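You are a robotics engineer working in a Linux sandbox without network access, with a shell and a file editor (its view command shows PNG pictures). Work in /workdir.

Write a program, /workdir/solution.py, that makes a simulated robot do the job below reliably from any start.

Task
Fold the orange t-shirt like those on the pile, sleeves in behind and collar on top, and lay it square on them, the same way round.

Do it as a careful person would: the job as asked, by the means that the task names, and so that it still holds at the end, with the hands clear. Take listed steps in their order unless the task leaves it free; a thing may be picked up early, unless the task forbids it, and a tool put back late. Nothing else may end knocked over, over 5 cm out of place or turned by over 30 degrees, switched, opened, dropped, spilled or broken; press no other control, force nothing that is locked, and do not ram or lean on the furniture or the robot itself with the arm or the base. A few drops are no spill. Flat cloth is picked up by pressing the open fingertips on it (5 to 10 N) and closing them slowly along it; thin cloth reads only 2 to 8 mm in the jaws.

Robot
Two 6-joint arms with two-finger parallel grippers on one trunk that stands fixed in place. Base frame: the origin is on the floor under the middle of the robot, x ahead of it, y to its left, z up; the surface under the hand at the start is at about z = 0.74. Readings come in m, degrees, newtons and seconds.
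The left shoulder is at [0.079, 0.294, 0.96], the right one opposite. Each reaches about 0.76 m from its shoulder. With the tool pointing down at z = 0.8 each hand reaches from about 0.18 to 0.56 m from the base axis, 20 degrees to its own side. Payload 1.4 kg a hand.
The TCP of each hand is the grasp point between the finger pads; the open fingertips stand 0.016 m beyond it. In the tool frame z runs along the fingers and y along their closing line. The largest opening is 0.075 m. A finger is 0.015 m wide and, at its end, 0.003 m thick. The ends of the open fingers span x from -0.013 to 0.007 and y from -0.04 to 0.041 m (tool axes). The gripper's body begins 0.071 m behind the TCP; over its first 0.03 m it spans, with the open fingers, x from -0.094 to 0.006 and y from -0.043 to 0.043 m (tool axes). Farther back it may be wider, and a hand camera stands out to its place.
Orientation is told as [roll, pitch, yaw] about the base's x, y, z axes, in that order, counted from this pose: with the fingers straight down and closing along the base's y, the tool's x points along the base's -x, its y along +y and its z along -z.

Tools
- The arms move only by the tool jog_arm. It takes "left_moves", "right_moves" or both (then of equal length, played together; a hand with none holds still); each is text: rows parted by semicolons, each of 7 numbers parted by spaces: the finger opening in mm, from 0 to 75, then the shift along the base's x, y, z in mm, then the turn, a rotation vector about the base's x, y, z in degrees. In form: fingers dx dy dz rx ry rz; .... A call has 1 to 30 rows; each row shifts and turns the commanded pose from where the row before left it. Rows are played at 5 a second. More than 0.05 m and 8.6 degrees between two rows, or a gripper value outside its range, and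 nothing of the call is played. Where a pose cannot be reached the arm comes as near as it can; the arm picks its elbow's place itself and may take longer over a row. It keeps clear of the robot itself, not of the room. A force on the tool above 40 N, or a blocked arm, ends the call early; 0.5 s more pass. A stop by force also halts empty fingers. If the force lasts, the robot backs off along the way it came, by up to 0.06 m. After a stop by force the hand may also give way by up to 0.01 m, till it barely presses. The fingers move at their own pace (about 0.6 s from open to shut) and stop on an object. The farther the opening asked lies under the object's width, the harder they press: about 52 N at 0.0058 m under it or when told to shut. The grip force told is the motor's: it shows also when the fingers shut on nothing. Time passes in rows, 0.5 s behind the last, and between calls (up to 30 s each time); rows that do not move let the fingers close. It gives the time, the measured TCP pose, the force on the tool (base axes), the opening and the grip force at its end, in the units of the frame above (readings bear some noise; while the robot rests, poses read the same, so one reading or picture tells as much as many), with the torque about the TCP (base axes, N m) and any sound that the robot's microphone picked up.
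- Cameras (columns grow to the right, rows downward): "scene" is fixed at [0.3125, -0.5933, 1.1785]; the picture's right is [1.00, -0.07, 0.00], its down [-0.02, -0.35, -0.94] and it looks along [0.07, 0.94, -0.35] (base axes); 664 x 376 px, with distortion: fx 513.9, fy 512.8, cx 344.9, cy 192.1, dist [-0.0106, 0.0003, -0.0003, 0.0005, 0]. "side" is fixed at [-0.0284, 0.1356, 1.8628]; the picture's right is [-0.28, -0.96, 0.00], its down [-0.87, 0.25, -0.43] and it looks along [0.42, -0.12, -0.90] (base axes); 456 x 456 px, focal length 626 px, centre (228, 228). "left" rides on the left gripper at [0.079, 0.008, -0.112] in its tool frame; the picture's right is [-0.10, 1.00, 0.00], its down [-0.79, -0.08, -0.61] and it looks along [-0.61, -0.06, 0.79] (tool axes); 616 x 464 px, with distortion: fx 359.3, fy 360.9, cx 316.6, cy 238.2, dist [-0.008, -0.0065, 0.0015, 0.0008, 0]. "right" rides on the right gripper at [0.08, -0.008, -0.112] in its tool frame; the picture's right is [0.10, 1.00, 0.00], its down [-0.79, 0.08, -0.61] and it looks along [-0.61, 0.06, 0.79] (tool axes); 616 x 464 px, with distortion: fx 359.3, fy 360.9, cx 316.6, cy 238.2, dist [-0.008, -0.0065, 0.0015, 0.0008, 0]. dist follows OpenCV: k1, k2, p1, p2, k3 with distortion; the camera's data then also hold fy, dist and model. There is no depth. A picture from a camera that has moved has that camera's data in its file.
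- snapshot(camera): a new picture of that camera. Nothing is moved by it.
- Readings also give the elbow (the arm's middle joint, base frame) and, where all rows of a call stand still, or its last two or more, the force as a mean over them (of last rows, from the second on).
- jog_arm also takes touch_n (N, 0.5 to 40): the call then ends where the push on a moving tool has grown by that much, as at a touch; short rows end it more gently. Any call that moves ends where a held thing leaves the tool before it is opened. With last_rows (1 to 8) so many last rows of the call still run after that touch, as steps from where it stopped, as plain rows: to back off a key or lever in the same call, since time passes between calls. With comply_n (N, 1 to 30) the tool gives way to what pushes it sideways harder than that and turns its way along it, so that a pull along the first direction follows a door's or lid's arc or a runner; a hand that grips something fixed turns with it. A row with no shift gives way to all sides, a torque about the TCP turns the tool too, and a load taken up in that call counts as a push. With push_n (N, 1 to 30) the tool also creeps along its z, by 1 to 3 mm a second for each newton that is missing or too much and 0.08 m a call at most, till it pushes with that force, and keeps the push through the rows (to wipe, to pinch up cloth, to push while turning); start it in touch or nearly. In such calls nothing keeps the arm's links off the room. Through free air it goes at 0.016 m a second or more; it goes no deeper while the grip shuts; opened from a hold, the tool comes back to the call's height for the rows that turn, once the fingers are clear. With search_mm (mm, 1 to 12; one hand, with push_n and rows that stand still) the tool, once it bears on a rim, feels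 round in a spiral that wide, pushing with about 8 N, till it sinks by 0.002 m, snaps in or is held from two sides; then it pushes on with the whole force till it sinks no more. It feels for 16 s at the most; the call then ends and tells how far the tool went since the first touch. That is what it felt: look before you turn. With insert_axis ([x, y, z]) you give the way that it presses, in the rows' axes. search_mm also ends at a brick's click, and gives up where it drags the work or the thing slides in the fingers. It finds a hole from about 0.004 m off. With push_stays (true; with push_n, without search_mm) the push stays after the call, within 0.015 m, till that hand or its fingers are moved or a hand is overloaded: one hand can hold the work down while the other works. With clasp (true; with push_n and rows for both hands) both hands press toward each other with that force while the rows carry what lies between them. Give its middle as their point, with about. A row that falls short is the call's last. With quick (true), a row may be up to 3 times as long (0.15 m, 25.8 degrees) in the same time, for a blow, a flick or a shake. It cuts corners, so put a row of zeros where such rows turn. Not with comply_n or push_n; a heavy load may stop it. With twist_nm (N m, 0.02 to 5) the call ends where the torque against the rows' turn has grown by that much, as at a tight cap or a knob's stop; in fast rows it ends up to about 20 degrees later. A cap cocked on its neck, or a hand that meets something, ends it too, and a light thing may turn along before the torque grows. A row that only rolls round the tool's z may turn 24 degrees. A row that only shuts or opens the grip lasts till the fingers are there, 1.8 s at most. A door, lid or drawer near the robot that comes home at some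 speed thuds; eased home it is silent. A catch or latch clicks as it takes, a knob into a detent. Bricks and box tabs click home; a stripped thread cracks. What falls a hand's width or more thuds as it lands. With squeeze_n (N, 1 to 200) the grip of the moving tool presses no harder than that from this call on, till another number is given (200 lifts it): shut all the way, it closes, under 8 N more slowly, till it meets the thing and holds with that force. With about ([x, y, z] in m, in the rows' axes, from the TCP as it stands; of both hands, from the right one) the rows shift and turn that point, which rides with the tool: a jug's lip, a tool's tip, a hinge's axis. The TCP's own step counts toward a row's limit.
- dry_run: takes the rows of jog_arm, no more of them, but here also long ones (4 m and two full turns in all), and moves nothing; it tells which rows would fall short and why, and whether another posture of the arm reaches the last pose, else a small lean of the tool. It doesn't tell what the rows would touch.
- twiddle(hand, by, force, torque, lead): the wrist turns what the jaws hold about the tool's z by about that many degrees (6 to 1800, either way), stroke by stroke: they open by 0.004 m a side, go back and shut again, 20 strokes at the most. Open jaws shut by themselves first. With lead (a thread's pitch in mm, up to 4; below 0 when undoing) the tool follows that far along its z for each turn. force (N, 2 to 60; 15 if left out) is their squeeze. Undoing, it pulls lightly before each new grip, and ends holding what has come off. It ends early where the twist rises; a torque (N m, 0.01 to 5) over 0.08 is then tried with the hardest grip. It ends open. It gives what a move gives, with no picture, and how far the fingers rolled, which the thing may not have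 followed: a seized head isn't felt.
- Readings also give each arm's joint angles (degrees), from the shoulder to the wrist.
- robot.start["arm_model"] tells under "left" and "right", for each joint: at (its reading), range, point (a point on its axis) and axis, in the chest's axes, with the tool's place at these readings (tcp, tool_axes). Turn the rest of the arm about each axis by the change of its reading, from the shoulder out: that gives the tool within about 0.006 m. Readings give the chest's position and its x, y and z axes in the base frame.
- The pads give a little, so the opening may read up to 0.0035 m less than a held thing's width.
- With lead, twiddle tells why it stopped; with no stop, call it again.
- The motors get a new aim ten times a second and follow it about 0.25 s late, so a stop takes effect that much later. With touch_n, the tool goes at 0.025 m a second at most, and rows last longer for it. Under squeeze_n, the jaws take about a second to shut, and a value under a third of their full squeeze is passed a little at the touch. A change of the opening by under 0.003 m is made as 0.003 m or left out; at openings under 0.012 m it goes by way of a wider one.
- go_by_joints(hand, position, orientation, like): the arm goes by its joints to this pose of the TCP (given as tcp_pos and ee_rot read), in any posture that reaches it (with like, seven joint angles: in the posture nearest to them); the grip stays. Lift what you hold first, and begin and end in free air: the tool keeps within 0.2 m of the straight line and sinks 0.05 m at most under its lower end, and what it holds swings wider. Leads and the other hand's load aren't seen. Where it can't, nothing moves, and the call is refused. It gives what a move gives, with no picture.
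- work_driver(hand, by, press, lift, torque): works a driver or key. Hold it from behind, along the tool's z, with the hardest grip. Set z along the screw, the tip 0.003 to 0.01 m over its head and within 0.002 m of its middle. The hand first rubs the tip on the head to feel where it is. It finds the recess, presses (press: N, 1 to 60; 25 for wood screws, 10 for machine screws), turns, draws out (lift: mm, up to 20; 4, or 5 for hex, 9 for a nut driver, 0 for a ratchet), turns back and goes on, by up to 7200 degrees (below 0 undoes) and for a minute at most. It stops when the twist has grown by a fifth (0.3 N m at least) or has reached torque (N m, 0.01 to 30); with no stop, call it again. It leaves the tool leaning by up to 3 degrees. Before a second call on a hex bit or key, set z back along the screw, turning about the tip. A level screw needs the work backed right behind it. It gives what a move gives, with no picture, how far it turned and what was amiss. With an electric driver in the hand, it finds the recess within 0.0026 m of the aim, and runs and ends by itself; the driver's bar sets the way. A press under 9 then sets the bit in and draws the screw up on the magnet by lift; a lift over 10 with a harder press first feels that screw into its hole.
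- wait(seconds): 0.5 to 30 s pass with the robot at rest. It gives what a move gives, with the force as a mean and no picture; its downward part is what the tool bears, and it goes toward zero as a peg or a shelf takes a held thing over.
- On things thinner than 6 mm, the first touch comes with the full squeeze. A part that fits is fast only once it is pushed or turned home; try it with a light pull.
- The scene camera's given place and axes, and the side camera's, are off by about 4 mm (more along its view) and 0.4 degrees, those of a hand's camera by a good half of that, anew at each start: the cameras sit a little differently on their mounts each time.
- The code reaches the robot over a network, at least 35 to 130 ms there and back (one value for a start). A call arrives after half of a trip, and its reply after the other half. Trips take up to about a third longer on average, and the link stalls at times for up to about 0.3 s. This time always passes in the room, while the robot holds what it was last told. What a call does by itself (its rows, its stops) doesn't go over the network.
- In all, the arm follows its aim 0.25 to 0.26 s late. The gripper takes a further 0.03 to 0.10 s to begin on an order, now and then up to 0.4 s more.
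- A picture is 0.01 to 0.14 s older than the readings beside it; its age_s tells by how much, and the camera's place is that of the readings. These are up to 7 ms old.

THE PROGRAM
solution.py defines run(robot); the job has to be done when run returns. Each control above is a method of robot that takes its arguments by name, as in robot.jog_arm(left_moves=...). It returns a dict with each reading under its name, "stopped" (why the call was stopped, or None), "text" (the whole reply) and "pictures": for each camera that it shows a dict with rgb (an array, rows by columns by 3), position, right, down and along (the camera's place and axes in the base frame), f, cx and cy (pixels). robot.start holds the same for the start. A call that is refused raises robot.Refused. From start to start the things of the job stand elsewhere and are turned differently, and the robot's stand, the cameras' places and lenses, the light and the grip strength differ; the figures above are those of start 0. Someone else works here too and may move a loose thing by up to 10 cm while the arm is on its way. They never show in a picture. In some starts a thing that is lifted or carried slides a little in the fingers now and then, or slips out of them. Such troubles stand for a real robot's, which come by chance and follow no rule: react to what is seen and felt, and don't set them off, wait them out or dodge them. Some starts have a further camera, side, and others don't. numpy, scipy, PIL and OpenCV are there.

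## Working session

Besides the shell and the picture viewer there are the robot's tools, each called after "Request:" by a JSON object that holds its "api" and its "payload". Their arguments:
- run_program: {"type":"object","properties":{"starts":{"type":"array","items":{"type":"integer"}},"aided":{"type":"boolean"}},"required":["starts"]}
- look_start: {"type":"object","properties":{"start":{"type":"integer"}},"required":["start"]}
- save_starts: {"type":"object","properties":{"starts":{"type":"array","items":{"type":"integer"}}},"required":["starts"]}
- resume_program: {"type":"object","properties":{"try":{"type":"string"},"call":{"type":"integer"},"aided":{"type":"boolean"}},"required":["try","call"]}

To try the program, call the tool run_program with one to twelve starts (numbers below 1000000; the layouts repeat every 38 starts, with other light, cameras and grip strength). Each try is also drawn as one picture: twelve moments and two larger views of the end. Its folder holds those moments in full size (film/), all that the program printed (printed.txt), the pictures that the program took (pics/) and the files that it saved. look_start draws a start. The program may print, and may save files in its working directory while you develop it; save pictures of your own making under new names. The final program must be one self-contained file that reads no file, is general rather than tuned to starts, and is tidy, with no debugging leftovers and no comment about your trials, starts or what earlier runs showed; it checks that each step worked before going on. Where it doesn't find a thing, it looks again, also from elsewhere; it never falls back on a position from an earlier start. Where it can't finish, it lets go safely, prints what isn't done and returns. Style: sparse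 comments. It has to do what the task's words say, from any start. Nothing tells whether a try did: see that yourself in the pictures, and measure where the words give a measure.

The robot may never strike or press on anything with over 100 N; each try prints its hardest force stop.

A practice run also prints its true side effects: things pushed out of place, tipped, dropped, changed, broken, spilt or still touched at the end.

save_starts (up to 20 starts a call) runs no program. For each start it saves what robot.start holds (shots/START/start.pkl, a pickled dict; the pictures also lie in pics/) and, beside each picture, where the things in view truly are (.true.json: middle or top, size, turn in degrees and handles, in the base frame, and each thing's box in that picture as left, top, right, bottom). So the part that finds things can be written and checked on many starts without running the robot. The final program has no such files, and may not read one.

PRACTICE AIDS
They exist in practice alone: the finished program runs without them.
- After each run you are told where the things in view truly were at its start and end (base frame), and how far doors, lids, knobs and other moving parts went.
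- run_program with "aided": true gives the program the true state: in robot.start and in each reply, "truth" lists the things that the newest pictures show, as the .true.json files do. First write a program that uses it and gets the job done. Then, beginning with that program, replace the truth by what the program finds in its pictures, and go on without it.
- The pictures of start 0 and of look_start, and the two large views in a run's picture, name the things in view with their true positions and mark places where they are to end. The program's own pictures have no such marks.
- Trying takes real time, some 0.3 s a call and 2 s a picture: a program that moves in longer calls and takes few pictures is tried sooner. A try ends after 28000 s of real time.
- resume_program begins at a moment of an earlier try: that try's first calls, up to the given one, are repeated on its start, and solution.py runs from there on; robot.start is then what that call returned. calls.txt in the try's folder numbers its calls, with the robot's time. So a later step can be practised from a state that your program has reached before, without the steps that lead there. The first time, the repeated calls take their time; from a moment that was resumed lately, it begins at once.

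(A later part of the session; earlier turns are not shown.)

Request:
{"api": "run_program", "payload": {"starts": [26613,26637,26629,26630,22807,22808,22817,26624,26633,22814,13311,22812], "aided": true}}

```text
start 26613: the program ran to its end; ended at 282 s after 177 calls; force stops 0; side effects: none; picture: runs/096_start26613/film.png
truly, at the start (base frame, m): orange t-shirt middle [0.474, 0.11, 0.742], its own corners (two of the hem, then the upper outer ends) [[0.248, -0.063, 0.742], [0.237, 0.269, 0.742], [0.581, 0.366, 0.743], [0.597, -0.138, 0.743]], the middle of its top edge [0.677, 0.117, 0.742], 100% lying open; folded orange t-shirt middle [0.47, -0.344, 0.771], turned -79.0 degrees; folded orange t-shirt middle [0.481, -0.332, 0.75], turned -82.0 degrees
truly, at the end (base frame, m): orange t-shirt middle [0.458, -0.347, 0.793], its own corners (two of the hem, then the upper outer ends) [[0.56, -0.317, 0.792], [0.561, -0.353, 0.791], [0.481, -0.3, 0.791], [0.485, -0.356, 0.793]], the middle of its top edge [0.562, -0.332, 0.794], 28% lying open; folded orange t-shirt middle [0.473, -0.344, 0.771], turned -79.0 degrees; folded orange t-shirt middle [0.482, -0.332, 0.75], turned -82.0 degrees

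start 26637: the program ran to its end; ended at 308 s after 190 calls; force stops 0; side effects: none; picture: runs/096_start26637/film.png
truly, at the start (base frame, m): orange t-shirt middle [0.55, 0.126, 0.742], its own corners (two of the hem, then the upper outer ends) [[0.345, -0.072, 0.742], [0.297, 0.257, 0.742], [0.627, 0.392, 0.743], [0.7, -0.107, 0.743]], the middle of its top edge [0.751, 0.155, 0.742], 100% lying open; folded orange t-shirt middle [0.452, -0.298, 0.771], turned -99.0 degrees; folded orange t-shirt middle [0.462, -0.301, 0.75], turned -101.0 degrees
truly, at the end (base frame, m): orange t-shirt middle [0.451, -0.301, 0.793], its own corners (two of the hem, then the upper outer ends) [[0.527, -0.295, 0.79], [0.522, -0.332, 0.79], [0.481, -0.262, 0.79], [0.472, -0.334, 0.796]], the middle of its top edge [0.573, -0.314, 0.775], 29% lying open; folded orange t-shirt middle [0.456, -0.299, 0.771], turned -98.0 degrees; folded orange t-shirt middle [0.466, -0.303, 0.75], turned -101.0 degrees

start 26629: the program ran to its end; ended at 255 s after 163 calls; force stops 0; side effects: none; picture: runs/096_start26629/film.png
truly, at the start (base frame, m): orange t-shirt middle [0.495, -0.045, 0.742], its own corners (two of the hem, then the upper outer ends) [[0.27, -0.22, 0.742], [0.258, 0.113, 0.742], [0.601, 0.212, 0.743], [0.619, -0.293, 0.743]], the middle of its top edge [0.698, -0.037, 0.742], 100% lying open; folded orange t-shirt middle [0.468, -0.444, 0.771], turned -75.0 degrees; folded orange t-shirt middle [0.478, -0.431, 0.75], turned -78.0 degrees
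truly, at the end (base frame, m): orange t-shirt middle [0.464, -0.444, 0.794], its own corners (two of the hem, then the upper outer ends) [[0.545, -0.403, 0.791], [0.551, -0.433, 0.791], [0.496, -0.432, 0.787], [0.518, -0.465, 0.797]], the middle of its top edge [0.566, -0.411, 0.784], 27% lying open; folded orange t-shirt middle [0.47, -0.444, 0.771], turned -75.0 degrees; folded orange t-shirt middle [0.48, -0.431, 0.75], turned -78.0 degrees

start 26630: the program ran to its end; ended at 252 s after 164 calls; force stops 0; side effects: none; picture: runs/096_start26630/film.png
truly, at the start (base frame, m): orange t-shirt middle [0.49, 0.019, 0.742], its own corners (two of the hem, then the upper outer ends) [[0.287, -0.181, 0.742], [0.236, 0.148, 0.742], [0.565, 0.286, 0.743], [0.642, -0.213, 0.743]], the middle of its top edge [0.69, 0.05, 0.742], 100% lying open; folded orange t-shirt middle [0.462, -0.417, 0.771], turned -66.0 degrees; folded orange t-shirt middle [0.47, -0.41, 0.75], turned -69.0 degrees
truly, at the end (base frame, m): orange t-shirt middle [0.454, -0.419, 0.794], its own corners (two of the hem, then the upper outer ends) [[0.545, -0.375, 0.79], [0.547, -0.401, 0.79], [0.461, -0.391, 0.79], [0.446, -0.423, 0.799]], the middle of its top edge [0.551, -0.37, 0.794], 28% lying open; folded orange t-shirt middle [0.463, -0.417, 0.771], turned -66.0 degrees; folded orange t-shirt middle [0.471, -0.41, 0.75], turned -69.0 degrees

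start 22807: the program ran to its end; ended at 265 s after 163 calls; force stops 0; side effects: none; picture: runs/096_start22807/film.png
truly, at the start (base frame, m): orange t-shirt middle [0.523, -0.089, 0.742], its own corners (two of the hem, then the upper outer ends) [[0.347, -0.314, 0.742], [0.254, 0.006, 0.742], [0.563, 0.185, 0.743], [0.703, -0.3, 0.743]], the middle of its top edge [0.718, -0.033, 0.742], 100% lying open; folded orange t-shirt middle [0.501, -0.569, 0.771], turned -75.0 degrees; folded orange t-shirt middle [0.511, -0.557, 0.75], turned -77.0 degrees
truly, at the end (base frame, m): orange t-shirt middle [0.483, -0.564, 0.794], its own corners (two of the hem, then the upper outer ends) [[0.574, -0.513, 0.79], [0.583, -0.552, 0.79], [0.505, -0.537, 0.787], [0.468, -0.547, 0.792]], the middle of its top edge [0.583, -0.547, 0.793], 29% lying open; folded orange t-shirt middle [0.501, -0.569, 0.771], turned -75.0 degrees; folded orange t-shirt middle [0.511, -0.557, 0.75], turned -77.0 degrees

start 22808: the program ran to its end; ended at 250 s after 159 calls; force stops 0; side effects: none; picture: runs/096_start22808/film.png
truly, at the start (base frame, m): orange t-shirt middle [0.487, 0.027, 0.742], its own corners (two of the hem, then the upper outer ends) [[0.33, -0.211, 0.742], [0.211, 0.1, 0.742], [0.503, 0.303, 0.743], [0.684, -0.167, 0.743]], the middle of its top edge [0.676, 0.1, 0.742], 100% lying open; folded orange t-shirt middle [0.48, -0.455, 0.771], turned -118.0 degrees; folded orange t-shirt middle [0.489, -0.451, 0.75], turned -121.0 degrees
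truly, at the end (base frame, m): orange t-shirt middle [0.514, -0.469, 0.798], its own corners (two of the hem, then the upper outer ends) [[0.598, -0.529, 0.797], [0.567, -0.537, 0.795], [0.531, -0.457, 0.791], [0.524, -0.487, 0.807]], the middle of its top edge [0.607, -0.52, 0.796], 25% lying open; folded orange t-shirt middle [0.478, -0.453, 0.771], turned -117.0 degrees; folded orange t-shirt middle [0.489, -0.451, 0.75], turned -121.0 degrees
Stopped, because the shirt was not seen lying flat on the pile. Not done: squaring it with the pile

start 22817: the program ran to its end; ended at 272 s after 184 calls; force stops 0; side effects: none; picture: runs/096_start22817/film.png
truly, at the start (base frame, m): orange t-shirt middle [0.425, 0.001, 0.742], its own corners (two of the hem, then the upper outer ends) [[0.191, -0.162, 0.742], [0.197, 0.171, 0.742], [0.544, 0.251, 0.743], [0.536, -0.253, 0.743]], the middle of its top edge [0.628, -0.003, 0.742], 100% lying open
truly, at the end (base frame, m): orange t-shirt middle [0.491, -0.471, 0.794], its own corners (two of the hem, then the upper outer ends) [[0.568, -0.432, 0.79], [0.571, -0.44, 0.794], [0.481, -0.436, 0.79], [0.543, -0.472, 0.795]], the middle of its top edge [0.59, -0.424, 0.785], 28% lying open; folded orange t-shirt middle [0.493, -0.476, 0.771], turned -63.0 degrees; folded orange t-shirt middle [0.501, -0.47, 0.75], turned -66.0 degrees

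start 26624: the program ran to its end; ended at 260 s after 161 calls; force stops 0; side effects: none; picture: runs/096_start26624/film.png
truly, at the start (base frame, m): orange t-shirt middle [0.531, -0.07, 0.742], its own corners (two of the hem, then the upper outer ends) [[0.321, -0.263, 0.742], [0.281, 0.067, 0.742], [0.615, 0.194, 0.743], [0.675, -0.307, 0.743]], the middle of its top edge [0.732, -0.046, 0.742], 100% lying open; folded orange t-shirt middle [0.447, -0.489, 0.771], turned -109.0 degrees; folded orange t-shirt middle [0.456, -0.487, 0.75], turned -111.0 degrees
truly, at the end (base frame, m): orange t-shirt middle [0.441, -0.485, 0.794], its own corners (two of the hem, then the upper outer ends) [[0.523, -0.496, 0.79], [0.508, -0.532, 0.79], [0.473, -0.46, 0.79], [0.443, -0.517, 0.795]], the middle of its top edge [0.555, -0.528, 0.783], 28% lying open; folded orange t-shirt middle [0.449, -0.489, 0.771], turned -108.0 degrees; folded orange t-shirt middle [0.458, -0.487, 0.75], turned -111.0 degrees

start 26633: the program ran to its end; ended at 257 s after 170 calls; force stops 0; side effects: none; picture: runs/096_start26633/film.png
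truly, at the start (base frame, m): orange t-shirt middle [0.484, -0.109, 0.742], its own corners (two of the hem, then the upper outer ends) [[0.225, -0.228, 0.742], [0.288, 0.098, 0.742], [0.645, 0.117, 0.743], [0.549, -0.379, 0.743]], the middle of its top edge [0.683, -0.148, 0.742], 100% lying open; folded orange t-shirt middle [0.428, -0.599, 0.771], turned -75.0 degrees; folded orange t-shirt middle [0.437, -0.587, 0.75], turned -77.0 degrees
truly, at the end (base frame, m): orange t-shirt middle [0.421, -0.599, 0.792], its own corners (two of the hem, then the upper outer ends) [[0.5, -0.556, 0.791], [0.51, -0.593, 0.791], [0.468, -0.584, 0.787], [0.458, -0.595, 0.793]], the middle of its top edge [0.525, -0.572, 0.786], 31% lying open; folded orange t-shirt middle [0.428, -0.6, 0.771], turned -74.0 degrees; folded orange t-shirt middle [0.438, -0.587, 0.75], turned -77.0 degrees

start 22814: the program ran to its end; ended at 264 s after 166 calls; force stops 0; side effects: none; picture: runs/096_start22814/film.png
truly, at the start (base frame, m): orange t-shirt middle [0.456, -0.115, 0.742], its own corners (two of the hem, then the upper outer ends) [[0.226, -0.283, 0.742], [0.223, 0.05, 0.742], [0.569, 0.138, 0.743], [0.573, -0.366, 0.743]], the middle of its top edge [0.659, -0.114, 0.742], 100% lying open; folded orange t-shirt middle [0.435, -0.554, 0.771], turned -66.0 degrees; folded orange t-shirt middle [0.442, -0.547, 0.75], turned -69.0 degrees
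truly, at the end (base frame, m): orange t-shirt middle [0.428, -0.561, 0.793], its own corners (two of the hem, then the upper outer ends) [[0.506, -0.507, 0.791], [0.516, -0.54, 0.791], [0.438, -0.519, 0.791], [0.449, -0.565, 0.792]], the middle of its top edge [0.531, -0.522, 0.785], 28% lying open; folded orange t-shirt middle [0.436, -0.554, 0.771], turned -66.0 degrees; folded orange t-shirt middle [0.444, -0.547, 0.75], turned -69.0 degrees

start 13311: the program ran to its end; ended at 261 s after 158 calls; force stops 0; side effects: none; picture: runs/096_start13311/film.png
truly, at the start (base frame, m): orange t-shirt middle [0.531, 0.111, 0.742], its own corners (two of the hem, then the upper outer ends) [[0.354, -0.113, 0.742], [0.263, 0.207, 0.742], [0.572, 0.385, 0.743], [0.71, -0.101, 0.743]], the middle of its top edge [0.726, 0.166, 0.742], 100% lying open; folded orange t-shirt middle [0.474, -0.38, 0.771], turned -112.0 degrees; folded orange t-shirt middle [0.483, -0.376, 0.75], turned -115.0 degrees
truly, at the end (base frame, m): orange t-shirt middle [0.47, -0.377, 0.793], its own corners (two of the hem, then the upper outer ends) [[0.571, -0.4, 0.791], [0.562, -0.433, 0.792], [0.475, -0.416, 0.791], [0.495, -0.417, 0.797]], the middle of its top edge [0.564, -0.415, 0.788], 27% lying open; folded orange t-shirt middle [0.476, -0.381, 0.771], turned -112.0 degrees; folded orange t-shirt middle [0.486, -0.377, 0.75], turned -114.0 degrees

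start 22812: the program ran to its end; ended at 279 s after 168 calls; force stops 0; side effects: none; picture: runs/096_start22812/film.png
truly, at the start (base frame, m): orange t-shirt middle [0.483, -0.022, 0.742], its own corners (two of the hem, then the upper outer ends) [[0.258, -0.197, 0.742], [0.245, 0.135, 0.742], [0.588, 0.235, 0.743], [0.606, -0.269, 0.741]], the middle of its top edge [0.686, -0.014, 0.742], 100% lying open; folded orange t-shirt middle [0.491, -0.496, 0.771], turned -88.0 degrees; folded orange t-shirt middle [0.501, -0.49, 0.75], turned -90.0 degrees
truly, at the end (base frame, m): orange t-shirt middle [0.486, -0.493, 0.793], its own corners (two of the hem, then the upper outer ends) [[0.578, -0.477, 0.791], [0.582, -0.516, 0.79], [0.519, -0.508, 0.786], [0.487, -0.498, 0.805]], the middle of its top edge [0.595, -0.472, 0.79], 28% lying open; folded orange t-shirt middle [0.493, -0.496, 0.771], turned -88.0 degrees; folded orange t-shirt middle [0.503, -0.49, 0.75], turned -90.0 degrees
```

```bash
cd /workdir && ls && ls runs | tail -15 && python3 z3.py 096 2>&1 | tail -30
```

```text
base.py
bp.sh
build.py
dev.py
e1.py
ed.py
endv.py
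ev.py
evs.sh
fem.py
fin.py
final_057.py
final_064.py
final_069.py
final_071.py
final_072.py
final_083.py
final_094.py
final_095.py
keys.py
last.py
lib1.py
lk.py
mk.sh
mock.py
mock2.py
old
p.py
pics
probe_s.py
probe_w.py
runs
sheet.py
sheets.py
shots
solution.py
sq.py
src
src_039
src_045
src_048
src_052
src_055
src_056
src_057
src_064
src_069
src_071
src_072
src_080
src_082
src_083
src_094
src_095
start0
t1.py
t2.py
t3.py
t4.py
t5.py
t6.py
t7.py
t8.py
t_dry.py
tmp
top.py
top1.py
u1.py
u2.py
u3.py
u4.py
u5.py
u6.py
u7.py
v1.py
v2.py
v3.py
v4.py
v5.py
v6.py
v7.py
v8.py
vis0.py
vis1.py
vis2.py
vis3.py
vis4.py
vis5.py
vis6.py
vis7.py
w1.py
w2.py
w3.py
w4.py
w5.py
w6.py
w7.py
x.py
x1.py
x2.py
x3.py
x4.py
x5.py
x6.py
x7.py
x8.py
x_fail.py
x_film.py
x_ft.py
x_half.py
x_path.py
x_pull.py
x_top.py
y1.py
y2.py
y3.py
y4.py
y5.py
y6.py
y7.py
y8.py
y9.py
z1.py
z2.py
z3.py
z4.py
z5.py
z6.py
z7.py
z8.py
095_start26633
095_start26634
095_start26637
096_start13311
096_start22807
096_start22808
096_start22812
096_start22814
096_start22817
096_start26613
096_start26624
096_start26629
096_start26630
096_start26633
096_start26637
096:13311  [11.  9.  3. -3.] hem [ 11. -10.] neck [424. -21.] held [407. 421.] L [214. 210.]
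096:22807  [14. 11.  8.  1.] hem [16. 11.] neck [428.  -3.] held [413. 427.] L [210. 202.]
096:22812  [21. 20. 11. 17.] hem [15. 24.] neck [432.   2.] held [420. 423.] L [214. 216.]
096:22814  [33. 32. 15. 19.] hem [13. 17.] neck [431. -16.] held [407. 433.] L [219. 218.]
096:22817  [34. 34. 16. 24.] hem [17. 32.] neck [424.  -3.] held [409. 428.] L [223. 219.]
096:26613  [14. 12.  5.  2.] hem [ 4. 15.] neck [425.   2.] held [421. 422.] L [218. 206.]
096:26624  [-34. -37.  23.  42.] hem [10. -1.] neck [428.  34.] held [408. 430.] L [209. 186.]
096:26629  [29. 28. 12. 19.] hem [14. 20.] neck [420.  -8.] held [398. 415.] L [214. 222.]
096:26630  [20. 19. 13. 12.] hem [ 9. 12.] neck [422.  -9.] held [407. 426.] L [204. 216.]
096:26633  [32. 31. 17. 20.] hem [15. 27.] neck [429.  -5.] held [414. 420.] L [215. 230.]
096:26637  [-45. -49.  22.  48.] hem [ -3. -13.] neck [413.  36.] held [383. 419.] L [209. 187.]
[ 12.  10.  13.  18.  11.  12. 425.   1. 408. 424. 214. 210.] [25. 26.  6. 15.  6. 14.  5. 17. 10.  5.  5. 13.]
[[100. 100. -48. -63.  75.  80.  50. -87.  54.   5.  53.  93.]
 [-63. -63.  95. 100. -39. -21. -37.  81. -61.   4. -17. -45.]]
```

```bash
cd /workdir && cat final_095.py
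```

```text
"""Fold the t-shirt like those on the pile and lay it on them.

The shirt lies back up. It is slid within reach, its sides are folded in and its shoulders are brought over
to the hem. The packet is turned round on the table, towed onto the pile by a corner and pulled square by its fold.
Lengths are in m and angles in degrees; u runs from hem to collar and v to the left of it.
"""
import re
from collections import namedtuple
from contextlib import suppress
from itertools import product

import cv2
import numpy as np
from scipy.optimize import least_squares
from scipy.spatial.transform import Rotation

TABLE = 0.74
UP = np.array([0.0, 0.0, 1.0])
FINGERS_DOWN = np.diag([-1.0, 1.0, -1.0])
FINGERTIPS = np.array([-0.003, 0.0, 0.016])
WRIST_LEVER = 0.206
CAMERA = np.array([0.082, 0.0, -0.128])
CAMERA_ROOM = 0.194

Pose = namedtuple('Pose', 'tip axes opening')
Shape = namedtuple('Shape', 'outline heights')
Grip = namedtuple('Grip', 'depth gap tilt thickness')


class Trouble(Exception):
    """A step that could not be done."""


def mirrored(half):
    half = np.array(half)
    return np.vstack([half, half[-2::-1] * [1, -1]])


SHIRT = Shape(mirrored([(0, 0), (0, 0.1665), (0.265, 0.168), (0.25, 0.203), (0.34, 0.26), (0.38, 0.195),
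                        (0.405, 0.142), (0.44, 0.067), (0.453, 0.053), (0.44, 0.03), (0.435, 0)]), [0.003])
PILE = Shape(mirrored([(-0.113, 0), (-0.111, 0.074), (-0.098, 0.087), (0.074, 0.091), (0.088, 0.081),
                       (0.106, 0.05), (0.093, 0.03), (0.09, 0)]), [0.01, 0.032])
PILE_TOP = 0.042
PILE_LENGTH = 0.218
PILE_WIDTH = 0.189
TRUNK = 0.224
HALF_LENGTH = 0.104
HALF_WIDTH = 0.086
CLEAR_SHADOW = 0.17
CLEAR_OUTLINE = 0.08
TRAIL = 0.18
TOW_HEIGHT = 0.16
LEAD = np.array([-0.085, -0.084])
HEM_GRIP = Grip(0.025, 0.005, 3, 0.005)
SLEEVE_GRIP = Grip(0.022, 0.006, 5, 0.005)
SHOULDER_GRIP = Grip(0.026, 0.006, 5, 0.018)
PACKET_GRIP = Grip(0.028, 0.008, 15, 0.022)

# On their way to the hem the shoulders come down late, or they would drag the lower half along.
SHOULDER_ARC = [0, 0.049, 0.095, 0.138, 0.165, 0.158, 0.126, 0.086, 0.028]
SHOULDER_END = {'right': 0.031, 'left': 0.039}
# Ways off the cloth that stroke its pinched edge flat: onward, height, lean, opening.
HEM_RELEASE = [(0, 0.018, 22, 0.024), (0, 0.018, 22, 0.024), (0.008, 0.019, 22, 0.024), (0.016, 0.02, 22, 0.024),
               (0.025, 0.021, 22, 0.024), (0.025, 0.045, 16, 0.024), (0.025, 0.07, 10, 0.024)]
SLEEVE_RELEASE = [(0.004, 0.025, 13, 0.008), (0.008, 0.025, 12, 0.016), (0.012, 0.025, 10, 0.024),
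                  (0.02, 0.023, 8, 0.024), (0.03, 0.023, 4, 0.024), (0.038, 0.03, 0, 0.024),
                  (0.035, 0.05, 0, 0.024), (0.02, 0.085, 0, 0.024)]
PACKET_RELEASE = [(0, 0, 20, 0.012), (0.004, 0.002, 20, 0.022), (0.012, 0.003, 20, 0.026), (0.022, 0.004, 20, 0.026),
                  (0.035, 0.006, 14, 0.026), (0.05, 0.02, 8, 0.026), (0.05, 0.05, 0, 0.026), (0.03, 0.09, 0, 0.026)]
# The same for a shoulder: share of the stroke, height, opening.
SHOULDER_RELEASE = [(0, 0.028, 0), (0, 0.028, 0), (0.1, 0.028, 0.01), (0.2, 0.028, 0.018), (0.3, 0.028, 0.024),
                    (0.5, 0.024, 0.024), (0.8, 0.024, 0.024), (1, 0.034, 0.024), (1, 0.07, 0.024), (0.5, 0.11, 0.024)]


def unit(vector):
    return vector / np.linalg.norm(vector)


def turn(axis, angle):
    return Rotation.from_rotvec(unit(axis) * angle, degrees=True).as_matrix()


def toward(heading):
    return turn(UP, heading)[:, 0]


def heading_of(vector):
    return np.degrees(np.arctan2(vector[1], vector[0]))


def wrapped(angle, period=360):
    return (angle + period / 2) % period - period / 2


def flat(vector):
    return vector * [1, 1, 0]


def raised(point, height):
    return np.r_[point[:2], TABLE + height]


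def upright(yaw):
    return turn(UP, yaw) @ FINGERS_DOWN


def pointed(axes, direction, angle):
    """The tool's axes with the fingertips swung toward a level direction."""
    return turn(np.cross(direction, UP), angle) @ axes


def blend(first, second, share):
    step = Rotation.from_matrix(second @ first.T).as_rotvec()
    return Rotation.from_rotvec(step * share).as_matrix() @ first


def shares(count):
    return np.arange(1, count + 1) / count


def bow(share):
    """Height profile, from 0 over 1 to 0, along which cloth is carried over its fold."""
    return (1.03 - np.hypot(2 * share - 1, 0.25)) / 0.78


def outside(points, outline):
    """Signed distance of points from a polyline that has the inside on its right."""
    start, run = outline[:-1], np.diff(outline, axis=0)
    offset = points[:, None] - start
    offset -= np.clip((offset * run).sum(2) / (run * run).sum(1), 0, 1)[..., None] * run
    distance = np.linalg.norm(offset, axis=2)
    left = run[:, 0] * offset[..., 1] - run[:, 1] * offset[..., 0]
    nearest = (distance - 1e-4 * np.abs(left) / np.linalg.norm(run, axis=1)).argmin(1)
    rows = np.arange(len(points))
    return distance[rows, nearest] * np.sign(left[rows, nearest])


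class Frame:
    """A place and a direction on the table."""

    def __init__(self, origin, yaw):
        self.origin, self.yaw = raised(origin, 0), yaw
        self.u, self.v = toward(yaw), toward(yaw + 90)

    def at(self, u, v, height=0.0):
        return self.origin + np.multiply.outer(u, self.u) + np.multiply.outer(v, self.v) + height * UP

    def local(self, points):
        return (points - self.origin) @ np.c_[self.u, self.v]

    def gap(self, other):
        return np.linalg.norm(self.origin - other.origin), abs(wrapped(self.yaw - other.yaw))


class View:
    """A picture, sorted into orange cloth, bare ground and dark parts that may hide cloth."""

    def __init__(self, picture, arm=None):
        self.arm, self.reading = arm, arm.reading if arm else None
        self.rgb, self.place = picture['rgb'], np.array(picture['position'])
        self.axes = np.array([picture['right'], picture['down'], picture['along']])
        self.lens = np.array([[picture['f'], 0, picture['cx']], [0, picture.get('fy', picture['f']), picture['cy']],
                              [0, 0, 1]], float)
        self.distortion = np.array(picture.get('dist', np.zeros(5)), float)

        red, green, blue = cv2.split(cv2.GaussianBlur(self.rgb, (0, 0), 0.8).astype(float))
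        orange = (red - blue > 0.4 * (red + 10)) & (red > 1.25 * green) & (red > 45)
        self.cloth = cv2.morphologyEx(orange.astype(np.uint8), cv2.MORPH_OPEN, np.ones((3, 3)))
        dark = (red < 0.45 * np.percentile(red, 80)) & ~orange
        dark = cv2.dilate(cv2.morphologyEx(dark.astype(np.uint8), cv2.MORPH_OPEN, np.ones((5, 5))), np.ones((11, 11)))
        dark[:3] = dark[-3:] = dark[:, :3] = dark[:, -3:] = 1
        self.label = np.where(self.cloth, 1, np.where(dark, 0, -1)).astype(np.float32)
        contours = cv2.findContours(self.cloth, cv2.RETR_EXTERNAL, cv2.CHAIN_APPROX_NONE)[0]
        rim = np.vstack([np.zeros((1, 2), int)] + [contour[::5, 0] for contour in contours if len(contour) > 60])
        self.rim = self.rays(rim[dark[rim[:, 1], rim[:, 0]] == 0])

    def rays(self, pixels):
        if not len(pixels):
            return np.zeros((0, 3))
        plane = cv2.undistortPoints(pixels.astype(float)[:, None], self.lens, self.distortion)[:, 0]
        return np.c_[plane, np.ones(len(plane))]

    def camera(self, skew=None):
        """The camera's true place and axes."""
        if not self.arm:
            return self.place, self.axes
        shift, swing = self.arm.error(self.reading, self.arm.skew if skew is None else skew)
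        return self.reading.tip + shift + swing @ (self.place - self.reading.tip), self.axes @ swing.T

    def ground(self, rays, height, skew=None, shift=0):
        place, axes = self.camera(skew)
        place, rays = place + shift, rays @ axes
        return place + rays * ((TABLE + height - place[2]) / np.minimum(rays[:, 2], -0.01))[:, None]

    def sample(self, image, points):
        """The image's values where the points of a grid appear, 0 outside the picture."""
        place, axes = self.camera()
        x, y, depth = np.moveaxis((points - place) @ axes.T, -1, 0)
        x, y = x / np.maximum(depth, 1e-3), y / np.maximum(depth, 1e-3)
        k1, k2, p1, p2, k3 = self.distortion
        r2 = np.minimum(x * x + y * y, 2)
        radial = 1 + r2 * (k1 + r2 * (k2 + r2 * k3))
        column = self.lens[0, 0] * (x * radial + 2 * p1 * x * y + p2 * (r2 + 2 * x * x)) + self.lens[0, 2]
        row = self.lens[1, 1] * (y * radial + 2 * p2 * x * y + p1 * (r2 + 2 * y * y)) + self.lens[1, 2]
        column[(depth < 0.02) | (r2 >= 2)] = -9
        return cv2.remap(image, column.astype(np.float32), row.astype(np.float32), cv2.INTER_LINEAR)

    def corner(self, guess, direction, thickness, pile):
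        """The shirt's outermost point in a direction, near a guess; None where no such point shows."""
        radius, grid = 0.05, np.arange(-0.05, 0.05, 0.001)
        points = Frame(guess, 0).at(*np.meshgrid(grid, grid), thickness / 2)
        mask = (self.sample(self.label, points) > 0.5) & (np.hypot(*np.meshgrid(grid, grid)) < radius)
        mask[mask] = outside(pile.local(points[mask]), PILE.outline) > 0.012
        count, patches = cv2.connectedComponents(mask.astype(np.uint8))
        sizes = np.bincount(patches[mask], minlength=count)
        if sizes.max() < 150:
            return None
        found = outermost(points[patches == sizes.argmax()], direction)
        if (found - guess) @ direction > radius - 0.015:
            return None
        # The corner's height is unknown, so the guess decides where on the line of sight it lies.
        sight = found - self.camera()[0]
        sight = flat(sight) / sight[2]
        height = np.clip((guess - found) @ sight / (sight @ sight), -thickness / 2, thickness / 2)
        return raised(found + sight * height, 0)

    def hem(self, strip):
        """The u at which a strip of cloth begins, on this hand's side of it."""
        us, vs = np.meshgrid(np.arange(-0.05, 0.07, 0.001), self.arm.side * np.arange(0.03, 0.07, 0.004))
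        return np.median(np.where(self.sample(self.label, strip.at(us, vs, 0.004)) > 0.5, us, 0.07).min(1))

    def fold_edge(self, pile):
        """A frame on the fold of the pile's top shirt, and how clearly the fold shows by its shadow or outline."""
        shade = np.log(self.rgb.astype(np.float32) @ np.float32([1, 0, 2.5]) + 20)
        cloth = cv2.morphologyEx(self.cloth, cv2.MORPH_CLOSE, np.ones((15, 15)))
        us, vs = np.meshgrid(np.arange(-0.16, -0.025, 0.001), np.arange(-0.06, 0.061, 0.004), indexing='ij')
        lines = []
        for yaw in pile.yaw + np.arange(-22, 22.1, 0.5):
            frame = Frame(pile.origin, yaw)
            level, inside = (self.sample(image, frame.at(us, vs, PILE_TOP + 0.008)) for image in (shade, cloth))
            shadow = np.clip(level[12:] - level[6:-6], 0, 0.4) * inside[:-12]
            outline = 0.2 * inside[8:-4] * (1 - inside[4:-8])
            steps = cv2.GaussianBlur(np.maximum(shadow, outline).astype(np.float32), (1, 0), 0, sigmaY=1.5)
            clearness = np.sort(steps, axis=1)[:, :20].mean(1)
            lines.append((Frame(frame.at(us[clearness.argmax() + 6, 0], 0), yaw), clearness.max()))
        return max(lines, key=lambda line: line[1])

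    def sides(self, fold):
        """How far the cloth on the pile reaches to the left and to the right of a frame on its fold."""
        us, vs = np.meshgrid(np.arange(0.03, 0.1, 0.004), np.arange(0, 0.2, 0.001))
        return [np.median((vs * (self.sample(self.label, fold.at(us, side * vs, PILE_TOP + 0.008)) > 0.5)).max(0))
                for side in (1, -1)]


def search(views, shape, guess, distance, angle, avoid=None):
    """The rough frame of a shape near a guess, or None."""
    cell, size = 0.01, int((distance + 0.55) / 0.01)
    grid = np.arange(-size, size + 1) * cell
    points = Frame(guess.origin, 0).at(*np.meshgrid(grid, grid, indexing='ij'), shape.heights[-1])
    seen = np.clip(sum(view.sample(view.label, points) for view in views), -1, 1)
    if avoid is not None:
        frame, other = avoid
        seen[outside(frame.local(points.reshape(-1, 3)), other.outline).reshape(seen.shape) < 0.02] = -0.3
    best = (0.3, None)
    for yaw in guess.yaw + np.arange(-angle, angle + 1, 3):
        inside = np.zeros((111, 111), np.uint8)
        corners = Frame(np.zeros(3), yaw).at(*shape.outline.T)[:, 1::-1] / cell + 55
        cv2.fillPoly(inside, [np.round(corners).astype(np.int32)], 1)
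        weight = 2.0 * inside - cv2.dilate(inside, np.ones((7, 7)))
        score = cv2.matchTemplate(seen, weight.astype(np.float32), cv2.TM_CCORR) / np.abs(weight).sum()
        row, column = np.unravel_index(score.argmax(), score.shape)
        if score.max() > best[0]:
            best = (score.max(), Frame(points[row + 55, column + 55], yaw))
    return best[1]


def match(views, shape, guess, calibrate=False):
    """Fit a shape's outline to the cloth's rim. Gives its frame and the share of the rim near it that fits."""
    arms = list(dict.fromkeys(view.arm for view in views))
    doubt = np.r_[0.3, 0.3, 60, np.repeat([3 if calibrate else arm.doubt for arm in arms], 3),
                  [0.005, 0.005, 0.003] * len(views)]

    def unpack(x):
        x = (x * doubt).reshape(-1, 3)
        frame = Frame(guess.origin + x[0], guess.yaw + x[0, 2])
        return frame, {arm: arm.skew + x[1 + n] for n, arm in enumerate(arms)}, x[1 + len(arms):]

    def misfits(x, rims):
        frame, skews, shifts = unpack(x)
        return [np.min([outside(frame.local(view.ground(rim, height, skews[view.arm], shift)), shape.outline)
                        for height in shape.heights], axis=0) for view, rim, shift in zip(views, rims, shifts)]

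    x, rims = np.zeros(len(doubt)), [view.rim for view in views]
    for gate in (0.045, 0.02, 0.008):
        near = [rim[np.abs(misfit) < gate] for rim, misfit in zip(rims, misfits(x, rims))]
        x = least_squares(lambda x: np.r_[np.arcsinh(np.concatenate(misfits(x, near)) / (gate / 4)) * 0.6, x],
                          x, max_nfev=12).x
    frame, skews, _ = unpack(x)
    misfit = np.abs(np.concatenate(misfits(x, rims)))
    quality = (misfit < 0.004).sum() / max((misfit < 0.025).sum(), 60)
    if calibrate and quality > 0.8:
        for arm in arms:
            arm.skew, arm.doubt = skews[arm], 1.0
    return frame, quality


def silhouette(views, frame, height, pile):
    """The cloth round a frame's origin as points in u and v; each hand's picture rules on its own side."""
    cell = 0.002
    u, v = np.meshgrid(np.arange(-0.32, 0.32, cell), np.arange(-0.32, 0.32, cell), indexing='ij')
    points = frame.at(u, v, height)
    right, left = (view.sample(view.label, points) for view in views)
    own, other = np.where(points[..., 1] < frame.origin[1], [right, left], [left, right])
    cloth, ground = own > 0, (own < 0) | ((own == 0) & (other < 0))
    to_cloth, to_ground = (cv2.distanceTransform((~part).astype(np.uint8), cv2.DIST_L2, 3) for part in (cloth, ground))
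< truncated lines 316-780 >
...sin(np.pi * np.outer(share, range(1, 7))) @ bends
        angles = np.radians(heading_of(first) + np.r_[turns, [turns[-1]] * 6])
        ways, steps = np.c_[np.cos(angles), np.sin(angles), 0 * angles], np.r_[0, [length / 43] * 43, [0.005] * 6]
        axle, run = start + np.cumsum(ways * steps[:, None], axis=0), np.cumsum(steps)
        stages = [0, 0.05, 0.12, run[-1] - 0.07, run[-1] - 0.02, run[-1]]
        heights = np.interp(run, stages, [0, 0.08, TOW_HEIGHT, TOW_HEIGHT, PILE_TOP + 0.05, PILE_TOP + 0.016])
        places = axle + ways * np.interp(run, stages, TRAIL - np.array([0, 0.025, 0.081, 0.077, 0.02, 0]))[:, None]
        curvature = np.diff(angles) / steps[1:] * (1 + 0.5 * run[1:] / run[-1])
        # In a tight turn the packet's inner corner would stay behind, and the packet would roll over it.
        misfit = np.r_[(curvature / 10) ** 2, np.maximum(curvature, 0) / 3, np.diff(curvature[:43]) / 2, 10 * length,
                       3000 * (axle[-1] - end), 30 * np.maximum(arm.radius(places) - 0.595, 0)]
        return misfit, places + np.outer(heights, UP), ways, axle + TRAIL * ways

    return plan(*least_squares(lambda x: plan(*x)[0], np.r_[0.5, np.zeros(6)]).x)[1:]


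class Job:
    def __init__(self, rig):
        self.rig = rig
        self.shirt = self.packet = self.pile = self.near_pile = None
        self.table_edge = self.packet_length = self.packet_width = None

    def find_shirt(self, views):
        guess = self.shirt or Frame(np.array([0.27, 0, 0]), 0)
        for offset in (0, 0.1, -0.1, 0):
            rough = search(views, SHIRT, guess, 0.3, 45) if views else guess
            views = self.rig.survey(rough.at(0.18, 0) if rough else guess.at(0.18, offset))
            rough = search(views, SHIRT, rough or guess, 0.2, 45)
            if rough:
                self.shirt, quality = match(views, SHIRT, rough, calibrate=True)
                if quality > 0.7:
                    return views
            views += self.rig.look_round()
        raise Trouble('the shirt was not found lying flat')

    def find_pile(self):
        guess = self.pile or Frame(np.array([0.42, -0.45, 0]), -10)
        cloth = (self.packet, PILE) if self.packet else (self.shirt, SHIRT)
        for offset in (0, 0, -0.12, 0.12, 0, 0):
            view = self.rig.overlook(guess.at(-0.07, offset), guess.yaw, 0.21)
            rough = search([view], PILE, Frame(guess.origin, 0), 0.25, 45, cloth)
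            if rough:
                pile, quality = match([view], PILE, rough)
                if quality > 0.8 and np.less(pile.gap(guess), (0.035, 8)).all() and not offset:
                    self.pile = pile
                    return
                guess = pile if quality > 0.6 else rough
        raise Trouble('the pile was not found')

    def sight_pile(self):
        """Find the pile again. Gives its frame as seen from close by, where the arm's own errors cancel."""
        for _ in range(3):
            self.find_pile()
            pile, quality = match([self.rig.overlook(self.pile.at(-0.06, -0.035), self.pile.yaw, 0.1)], PILE, self.pile)
            if quality > 0.6 and np.less(pile.gap(self.pile), (0.03, 6)).all():
                return pile
        raise Trouble('the pile could not be made out from close by')

    def pile_side(self):
        return self.pile.at(*PILE.outline.T)[:, 1].max()

    def cloth(self, middle, height):
        for offset in (0, 0.06, -0.06):
            points = silhouette(self.rig.survey(middle + [offset, 0, 0]), Frame(middle, 0), height, self.pile)
            if points is not None:
                return points
        raise Trouble('the shirt was lost from sight')

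    def prepare(self):
        views = self.find_shirt([View(picture, getattr(self.rig, name, None))
                                 for name, picture in self.rig.robot.start['pictures'].items()])
        self.table_edge = table_edge(views + self.rig.look_round(), self.shirt.at(*SHIRT.outline.T)[:, 0].min())
        self.find_pile()
        self.place_shirt()

    def place_shirt(self):
        """Slide the shirt to where both hands reach all of it."""
        goal = Frame(np.array([max(0.23, self.table_edge + 0.004), max(0, self.pile_side() + 0.262), 0]), 2)
        for distance, angle in ((0.012, 3), (0.02, 4), (0.025, 5), (0.03, 6), (0.03, 6)):
            if np.less(self.shirt.gap(goal), (distance, angle)).all():
                return
            drag(self.rig, self.shirt, goal)
            self.shirt = goal
            self.find_shirt([])
        raise Trouble('the shirt could not be slid within reach')

    def fold_hem(self, arm, corner=None):
        """Lay a corner of the hem onto the shirt's back. False if that corner wasn't got hold of."""
        rig, shirt = self.rig, self.shirt
        corner = shirt.at(*SHIRT.outline[1] * [1, arm.side]) if corner is None else corner
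        out, axes = arm.side * shirt.v, pointed(upright(shirt.yaw), -shirt.u, 8)
        rig.make_room(arm)
        held = pinch(rig, arm, corner, out, HEM_GRIP, self.pile, axes, 0.018 * shirt.u)
        if held is not None:
            end = shirt.at(0.018, arm.side * (2 * HALF_WIDTH - 0.138))
            lay_in(rig, arm, held, end, out, axes, lean=22, count=12, release=HEM_RELEASE)
        return held is not None

    def fold_in(self, arm, corner, end):
        """Lay a corner that lies outside the fold line onto the shirt's back."""
        rig, shirt = self.rig, self.shirt
        out = arm.side * shirt.v
        rig.make_room(arm)
        held = pinch(rig, arm, corner, out, SLEEVE_GRIP, self.pile)
        if held is not None:
            lay_in(rig, arm, held, end, out, upright(shirt.yaw), lean=15, count=20, release=SLEEVE_RELEASE)

    def fold_side(self, arm):
        """Fold in whatever still lies outside the fold line on one side."""
        shirt, out = self.shirt, arm.side * self.shirt.v
        for _ in range(5):
            cloth = self.cloth(shirt.at(0.2, 0), 0.005)
            u, v = (shirt.local(cloth) * [1, arm.side]).T
            if v.max() < HALF_WIDTH + 0.035:
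                return
            corner = outermost(cloth, out)
            if v[u < 0.06].max(initial=0) > HALF_WIDTH + 0.04:
                self.fold_hem(arm, outermost(cloth[u < 0.1], unit(out - shirt.u)))
            elif v.max() > 0.19:
                self.fold_in(arm, corner, shirt.at(0.336, arm.side * (2 * HALF_WIDTH - 0.225) + 0.004))
            else:
                self.fold_in(arm, corner, corner - out * (2 * (v.max() - HALF_WIDTH) - SLEEVE_GRIP.depth))
        raise Trouble(f'the {arm.name} side could not be folded in')

    def fold_sides(self):
        right, left = self.rig.arms
        for _ in range(3):
            if self.fold_hem(right):
                break
            self.find_shirt([])
            self.place_shirt()
        self.fold_side(right)
        left_half = Shape(SHIRT.outline[:11], SHIRT.heights)
        shirt, quality = match([self.rig.look(right), self.rig.look(left)], left_half, self.shirt)
        if quality > 0.6:
            self.shirt = shirt
        self.fold_hem(left)
        self.fold_side(left)

    def fold_half(self):
        """Bring the shoulders over to the hem, which turns the chest and the collar up."""
        rig = self.rig
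        middle = self.shirt.at(0.22, 0)
        for attempt in range(5):
            cloth = self.cloth(middle, 0.006)
            frame, size = box(cloth, 0)
            middle = frame.origin
            if size[0] < 0.3:
                self.packet = Frame(middle, frame.yaw + 180)
                return
            aside = frame.at(0.19, 0)[1]
            if abs(aside) > 0.03 + 0.01 * attempt:
                shove(rig, rig.right if aside < 0 else rig.left, frame.at(0.05, 0), frame.at(0.05, -0.7 * aside))
                continue
            u, v = frame.local(cloth).T
            hem = np.percentile(u[abs(v) < 0.07], 0.5)
            self.bring_over(Frame(frame.at(hem, v[abs(u - hem - 0.05) < 0.03].mean()), frame.yaw), cloth)
        raise Trouble('the shirt could not be folded in half')

    def bring_over(self, strip, cloth):
        rig = self.rig
        rig.travel({arm: arm.pose(strip.at(0.3, arm.side * 0.17, 0.11), upright(strip.yaw - arm.side * 32), 0.03)
                    for arm in rig.arms})
        for arm in rig.arms:
            out = toward(strip.yaw + arm.side * 58)
            if pinch(rig, arm, outermost(cloth, out), out, SHOULDER_GRIP, self.pile) is None:
                return let_go(rig, *rig.arms)
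        # Each hand goes to its mirror image across the fold, or the cloth would slew the lower half round.
        strip = Frame(strip.origin, heading_of(rig.right.tip + rig.left.tip - 2 * strip.origin))
        held = strip.local(np.array([arm.tip for arm in rig.arms]))
        paths = {}
        for arm, (u, v) in zip(rig.arms, held):
            end = strip.at(SHOULDER_END[arm.name] + held[:, 0].mean() - u, v + arm.side * 0.004)
            axes = pointed(pointed(upright(strip.yaw - arm.side * 90), -arm.side * strip.v, 26), strip.u, 5)
            paths[arm] = [arm.pose(tip, blend(arm.aim.axes, axes, share), 0)
                          for share, tip in arc(raised(arm.aim.tip, 0), end, SHOULDER_ARC, 26)]
        if carry(rig, paths):
            # Pinching shifts the lower half a little, so the last of the way goes by where the hem now is.
            hem = np.mean([rig.look(arm).hem(strip) for arm in rig.arms])
            rig.play({arm: lay_shoulder(arm, np.clip(0.016 - 0.8 * hem, 0, 0.03), -strip.u) for arm in rig.arms})

    def turn_packet(self):
        """Spin the packet till the corner that it is towed by points ahead and to the right. Gives its points."""
        rig = self.rig
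        spot = np.array([max(0.37, self.table_edge + 0.15), max(-0.06, self.pile_side() + 0.2), 0])
        even_arc = 2 * (heading_of(self.pile.origin - spot) - heading_of(LEAD)) - self.pile.yaw

        def cost(frame):
            return abs(frame.yaw - even_arc) + 3000 * max(0, rig.right.radius(frame.at(*LEAD)) - 0.47)

        goal = min((Frame(spot, yaw) for yaw in range(88, 121, 4)), key=cost)
        for _ in range(4):
            spin = wrapped(goal.yaw - self.packet.yaw)
            shove(rig, rig.right, self.packet.origin, goal.origin, spin / 0.88)
            cloth = self.cloth(goal.origin, 0.012)
            self.packet, (self.packet_length, self.packet_width) = box(cloth, goal.yaw - 0.25 * spin)
            if np.less(self.packet.gap(goal), (0.05, 22)).all():
                return cloth
        raise Trouble('the folded shirt could not be turned')

    def tow(self, cloth, pile):
        """Draw the packet onto the pile by a corner of its fold. False if that corner wasn't got hold of."""
        rig, arm = self.rig, self.rig.right

        def take(corner, way):
            return pinch(rig, arm, corner, way, PACKET_GRIP, pile, upright(heading_of(way) + 90))

        def pose(tip, way):
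            return arm.pose(tip, pointed(upright(heading_of(way) + 90), -way, 20), 0)

        way = toward(self.packet.yaw + heading_of(LEAD))
        held = take(outermost(cloth, way), way)
        if held is None:
            return False
        packet = Frame(self.packet.origin + held - self.packet.at(*LEAD), self.packet.yaw)
        # It lags behind the turn, and is laid down a little short, since it can only be pulled square.
        aside = np.clip(0.8 * (PILE_WIDTH - self.packet_width), -0.012, 0.012)
        goal = Frame(pile.at(0.028, aside), pile.yaw - 3.3)
        places, ways, drops = course(arm, packet, goal)
        path, done = list(map(pose, places, ways)), 1
        for _ in range(4):
            rig.play({arm: path[done:] + path[-1:]}, 0.02)
            done = progress(arm, path)
            if np.linalg.norm(drops[done] - drops[-1]) < 0.025:
                break
            if not arm.holds():
                on_pile = outside(pile.local(drops[done:done + 1]), PILE.outline)[0] < 0.01
                corner = raised(drops[done] + ways[done] * PACKET_GRIP.depth, PILE_TOP if on_pile else 0)
                if take(corner, ways[done]) is None:
                    raise Trouble('the folded shirt slipped from the hand')
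        else:
            raise Trouble('the folded shirt could not be drawn onto the pile')
        rig.settle({arm: places[-1]}, 0.004)
        put_down(rig, arm, upright(heading_of(ways[-1]) + 90), ways[-1])
        return True

    def stack(self):
        for _ in range(3):
            cloth = self.turn_packet()
            self.rig.make_room(self.rig.right)
            self.near_pile = self.sight_pile()
            if self.tow(cloth, self.near_pile):
                return
        raise Trouble('the folded shirt could not be got hold of')

    def top_shirt(self, least):
        """The frame of the shirt that lies on the pile, carried over to the pile as seen from close by."""
        for aside in (0, 0.05, -0.05):
            view = self.rig.overlook(self.pile.at(-0.095, aside), self.pile.yaw, 0.21)
            fold, clearness = view.fold_edge(self.pile)
            left, right = view.sides(fold)
            middle = self.pile.local(fold.at(HALF_LENGTH, (left - right) / 2))
            if clearness > least and abs(left + right - PILE_WIDTH) < 0.06:
                return Frame(self.near_pile.at(*middle), self.near_pile.yaw + fold.yaw - self.pile.yaw)
        raise Trouble('the shirt was not seen lying flat on the pile')

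    def square(self):
        overhang = np.clip((self.packet_length - PILE_LENGTH) / 2, 0, 0.012)
        goal = Frame(self.near_pile.at(-0.009 - overhang, 0), self.near_pile.yaw)
        packet = self.top_shirt(CLEAR_SHADOW)
        for limits in ((0.009, 3.5), (0.018, 10), (0.022, 11)):
            if np.less(packet.gap(goal), limits).all():
                return
            if not draw_back(self.rig, self.rig.right, packet, goal, self.near_pile):
                break
            packet = self.top_shirt(CLEAR_OUTLINE)
        if not np.less(packet.gap(goal), (0.025, 12)).all():
            raise Trouble('the shirt does not lie square on the pile')
        if max(abs(self.packet_length - PILE_LENGTH), abs(self.packet_width - PILE_WIDTH)) > 0.025:
            raise Trouble('the folded shirt is not the size of those on the pile')


def run(robot):
    rig = Rig(robot)
    job = Job(rig)
    steps = [(job.prepare, 'bringing the shirt within reach'), (job.fold_sides, 'folding the sleeves in'),
             (job.fold_half, 'folding the shirt in half'), (job.stack, 'laying it on the pile'),
             (job.square, 'squaring it with the pile')]
    try:
        while steps:
            steps[0][0]()
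            steps.pop(0)
    except (Trouble, robot.Refused) as trouble:
        print(f'Stopped, because {trouble}. Not done: ' + ', '.join(name for _, name in steps))
        with suppress(robot.Refused):
            let_go(rig, *rig.arms)
    with suppress(Trouble, robot.Refused):
        rig.park(*rig.arms)
```

```bash
cd /workdir && ls runs/096_start22808 runs/096_start22808/film runs/096_start22808/pics | head -100; cat runs/096_start22808/printed.txt | tail -40
```

```text
runs/096_start22808:
calls.txt
film
film.png
kept.pkl
log.txt
pics
printed.txt
solution.py
state.txt

runs/096_start22808/film:
00_0s.png
01_17s.png
02_34s.png
03_55s.png
04_71s.png
05_89s.png
06_107s.png
07_129s.png
08_153s.png
09_180s.png
10_215s.png
11_250s.png

runs/096_start22808/pics:
000_left.json
000_left.png
000_right.json
000_right.png
000_scene.json
000_scene.png
000_side.json
000_side.png
002_right.json
002_right.png
003_left.json
003_left.png
004_scene.json
004_scene.png
005_side.json
005_side.png
007_right.json
007_right.png
010_right.json
010_right.png
012_right.json
012_right.png
013_left.json
013_left.png
026_right.json
026_right.png
027_left.json
027_left.png
031_right.json
031_right.png
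036_right.json
036_right.png
044_right.json
044_right.png
045_left.json
045_left.png
049_right.json
049_right.png
054_right.json
054_right.png
063_right.json
063_right.png
064_left.json
064_left.png
065_right.json
065_right.png
066_left.json
066_left.png
070_left.json
070_left.png
073_left.json
073_left.png
081_right.json
081_right.png
082_left.json
082_left.png
086_left.json
086_left.png
092_left.json
092_left.png
100_right.json
100_right.png
101_left.json
101_left.png
103_right.json
103_right.png
104_left.json
104_left.png
108_right.json
108_right.png
116_right.json
116_right.png
121_left.json
121_left.png
Stopped, because the shirt was not seen lying flat on the pile. Not done: squaring it with the pile
```

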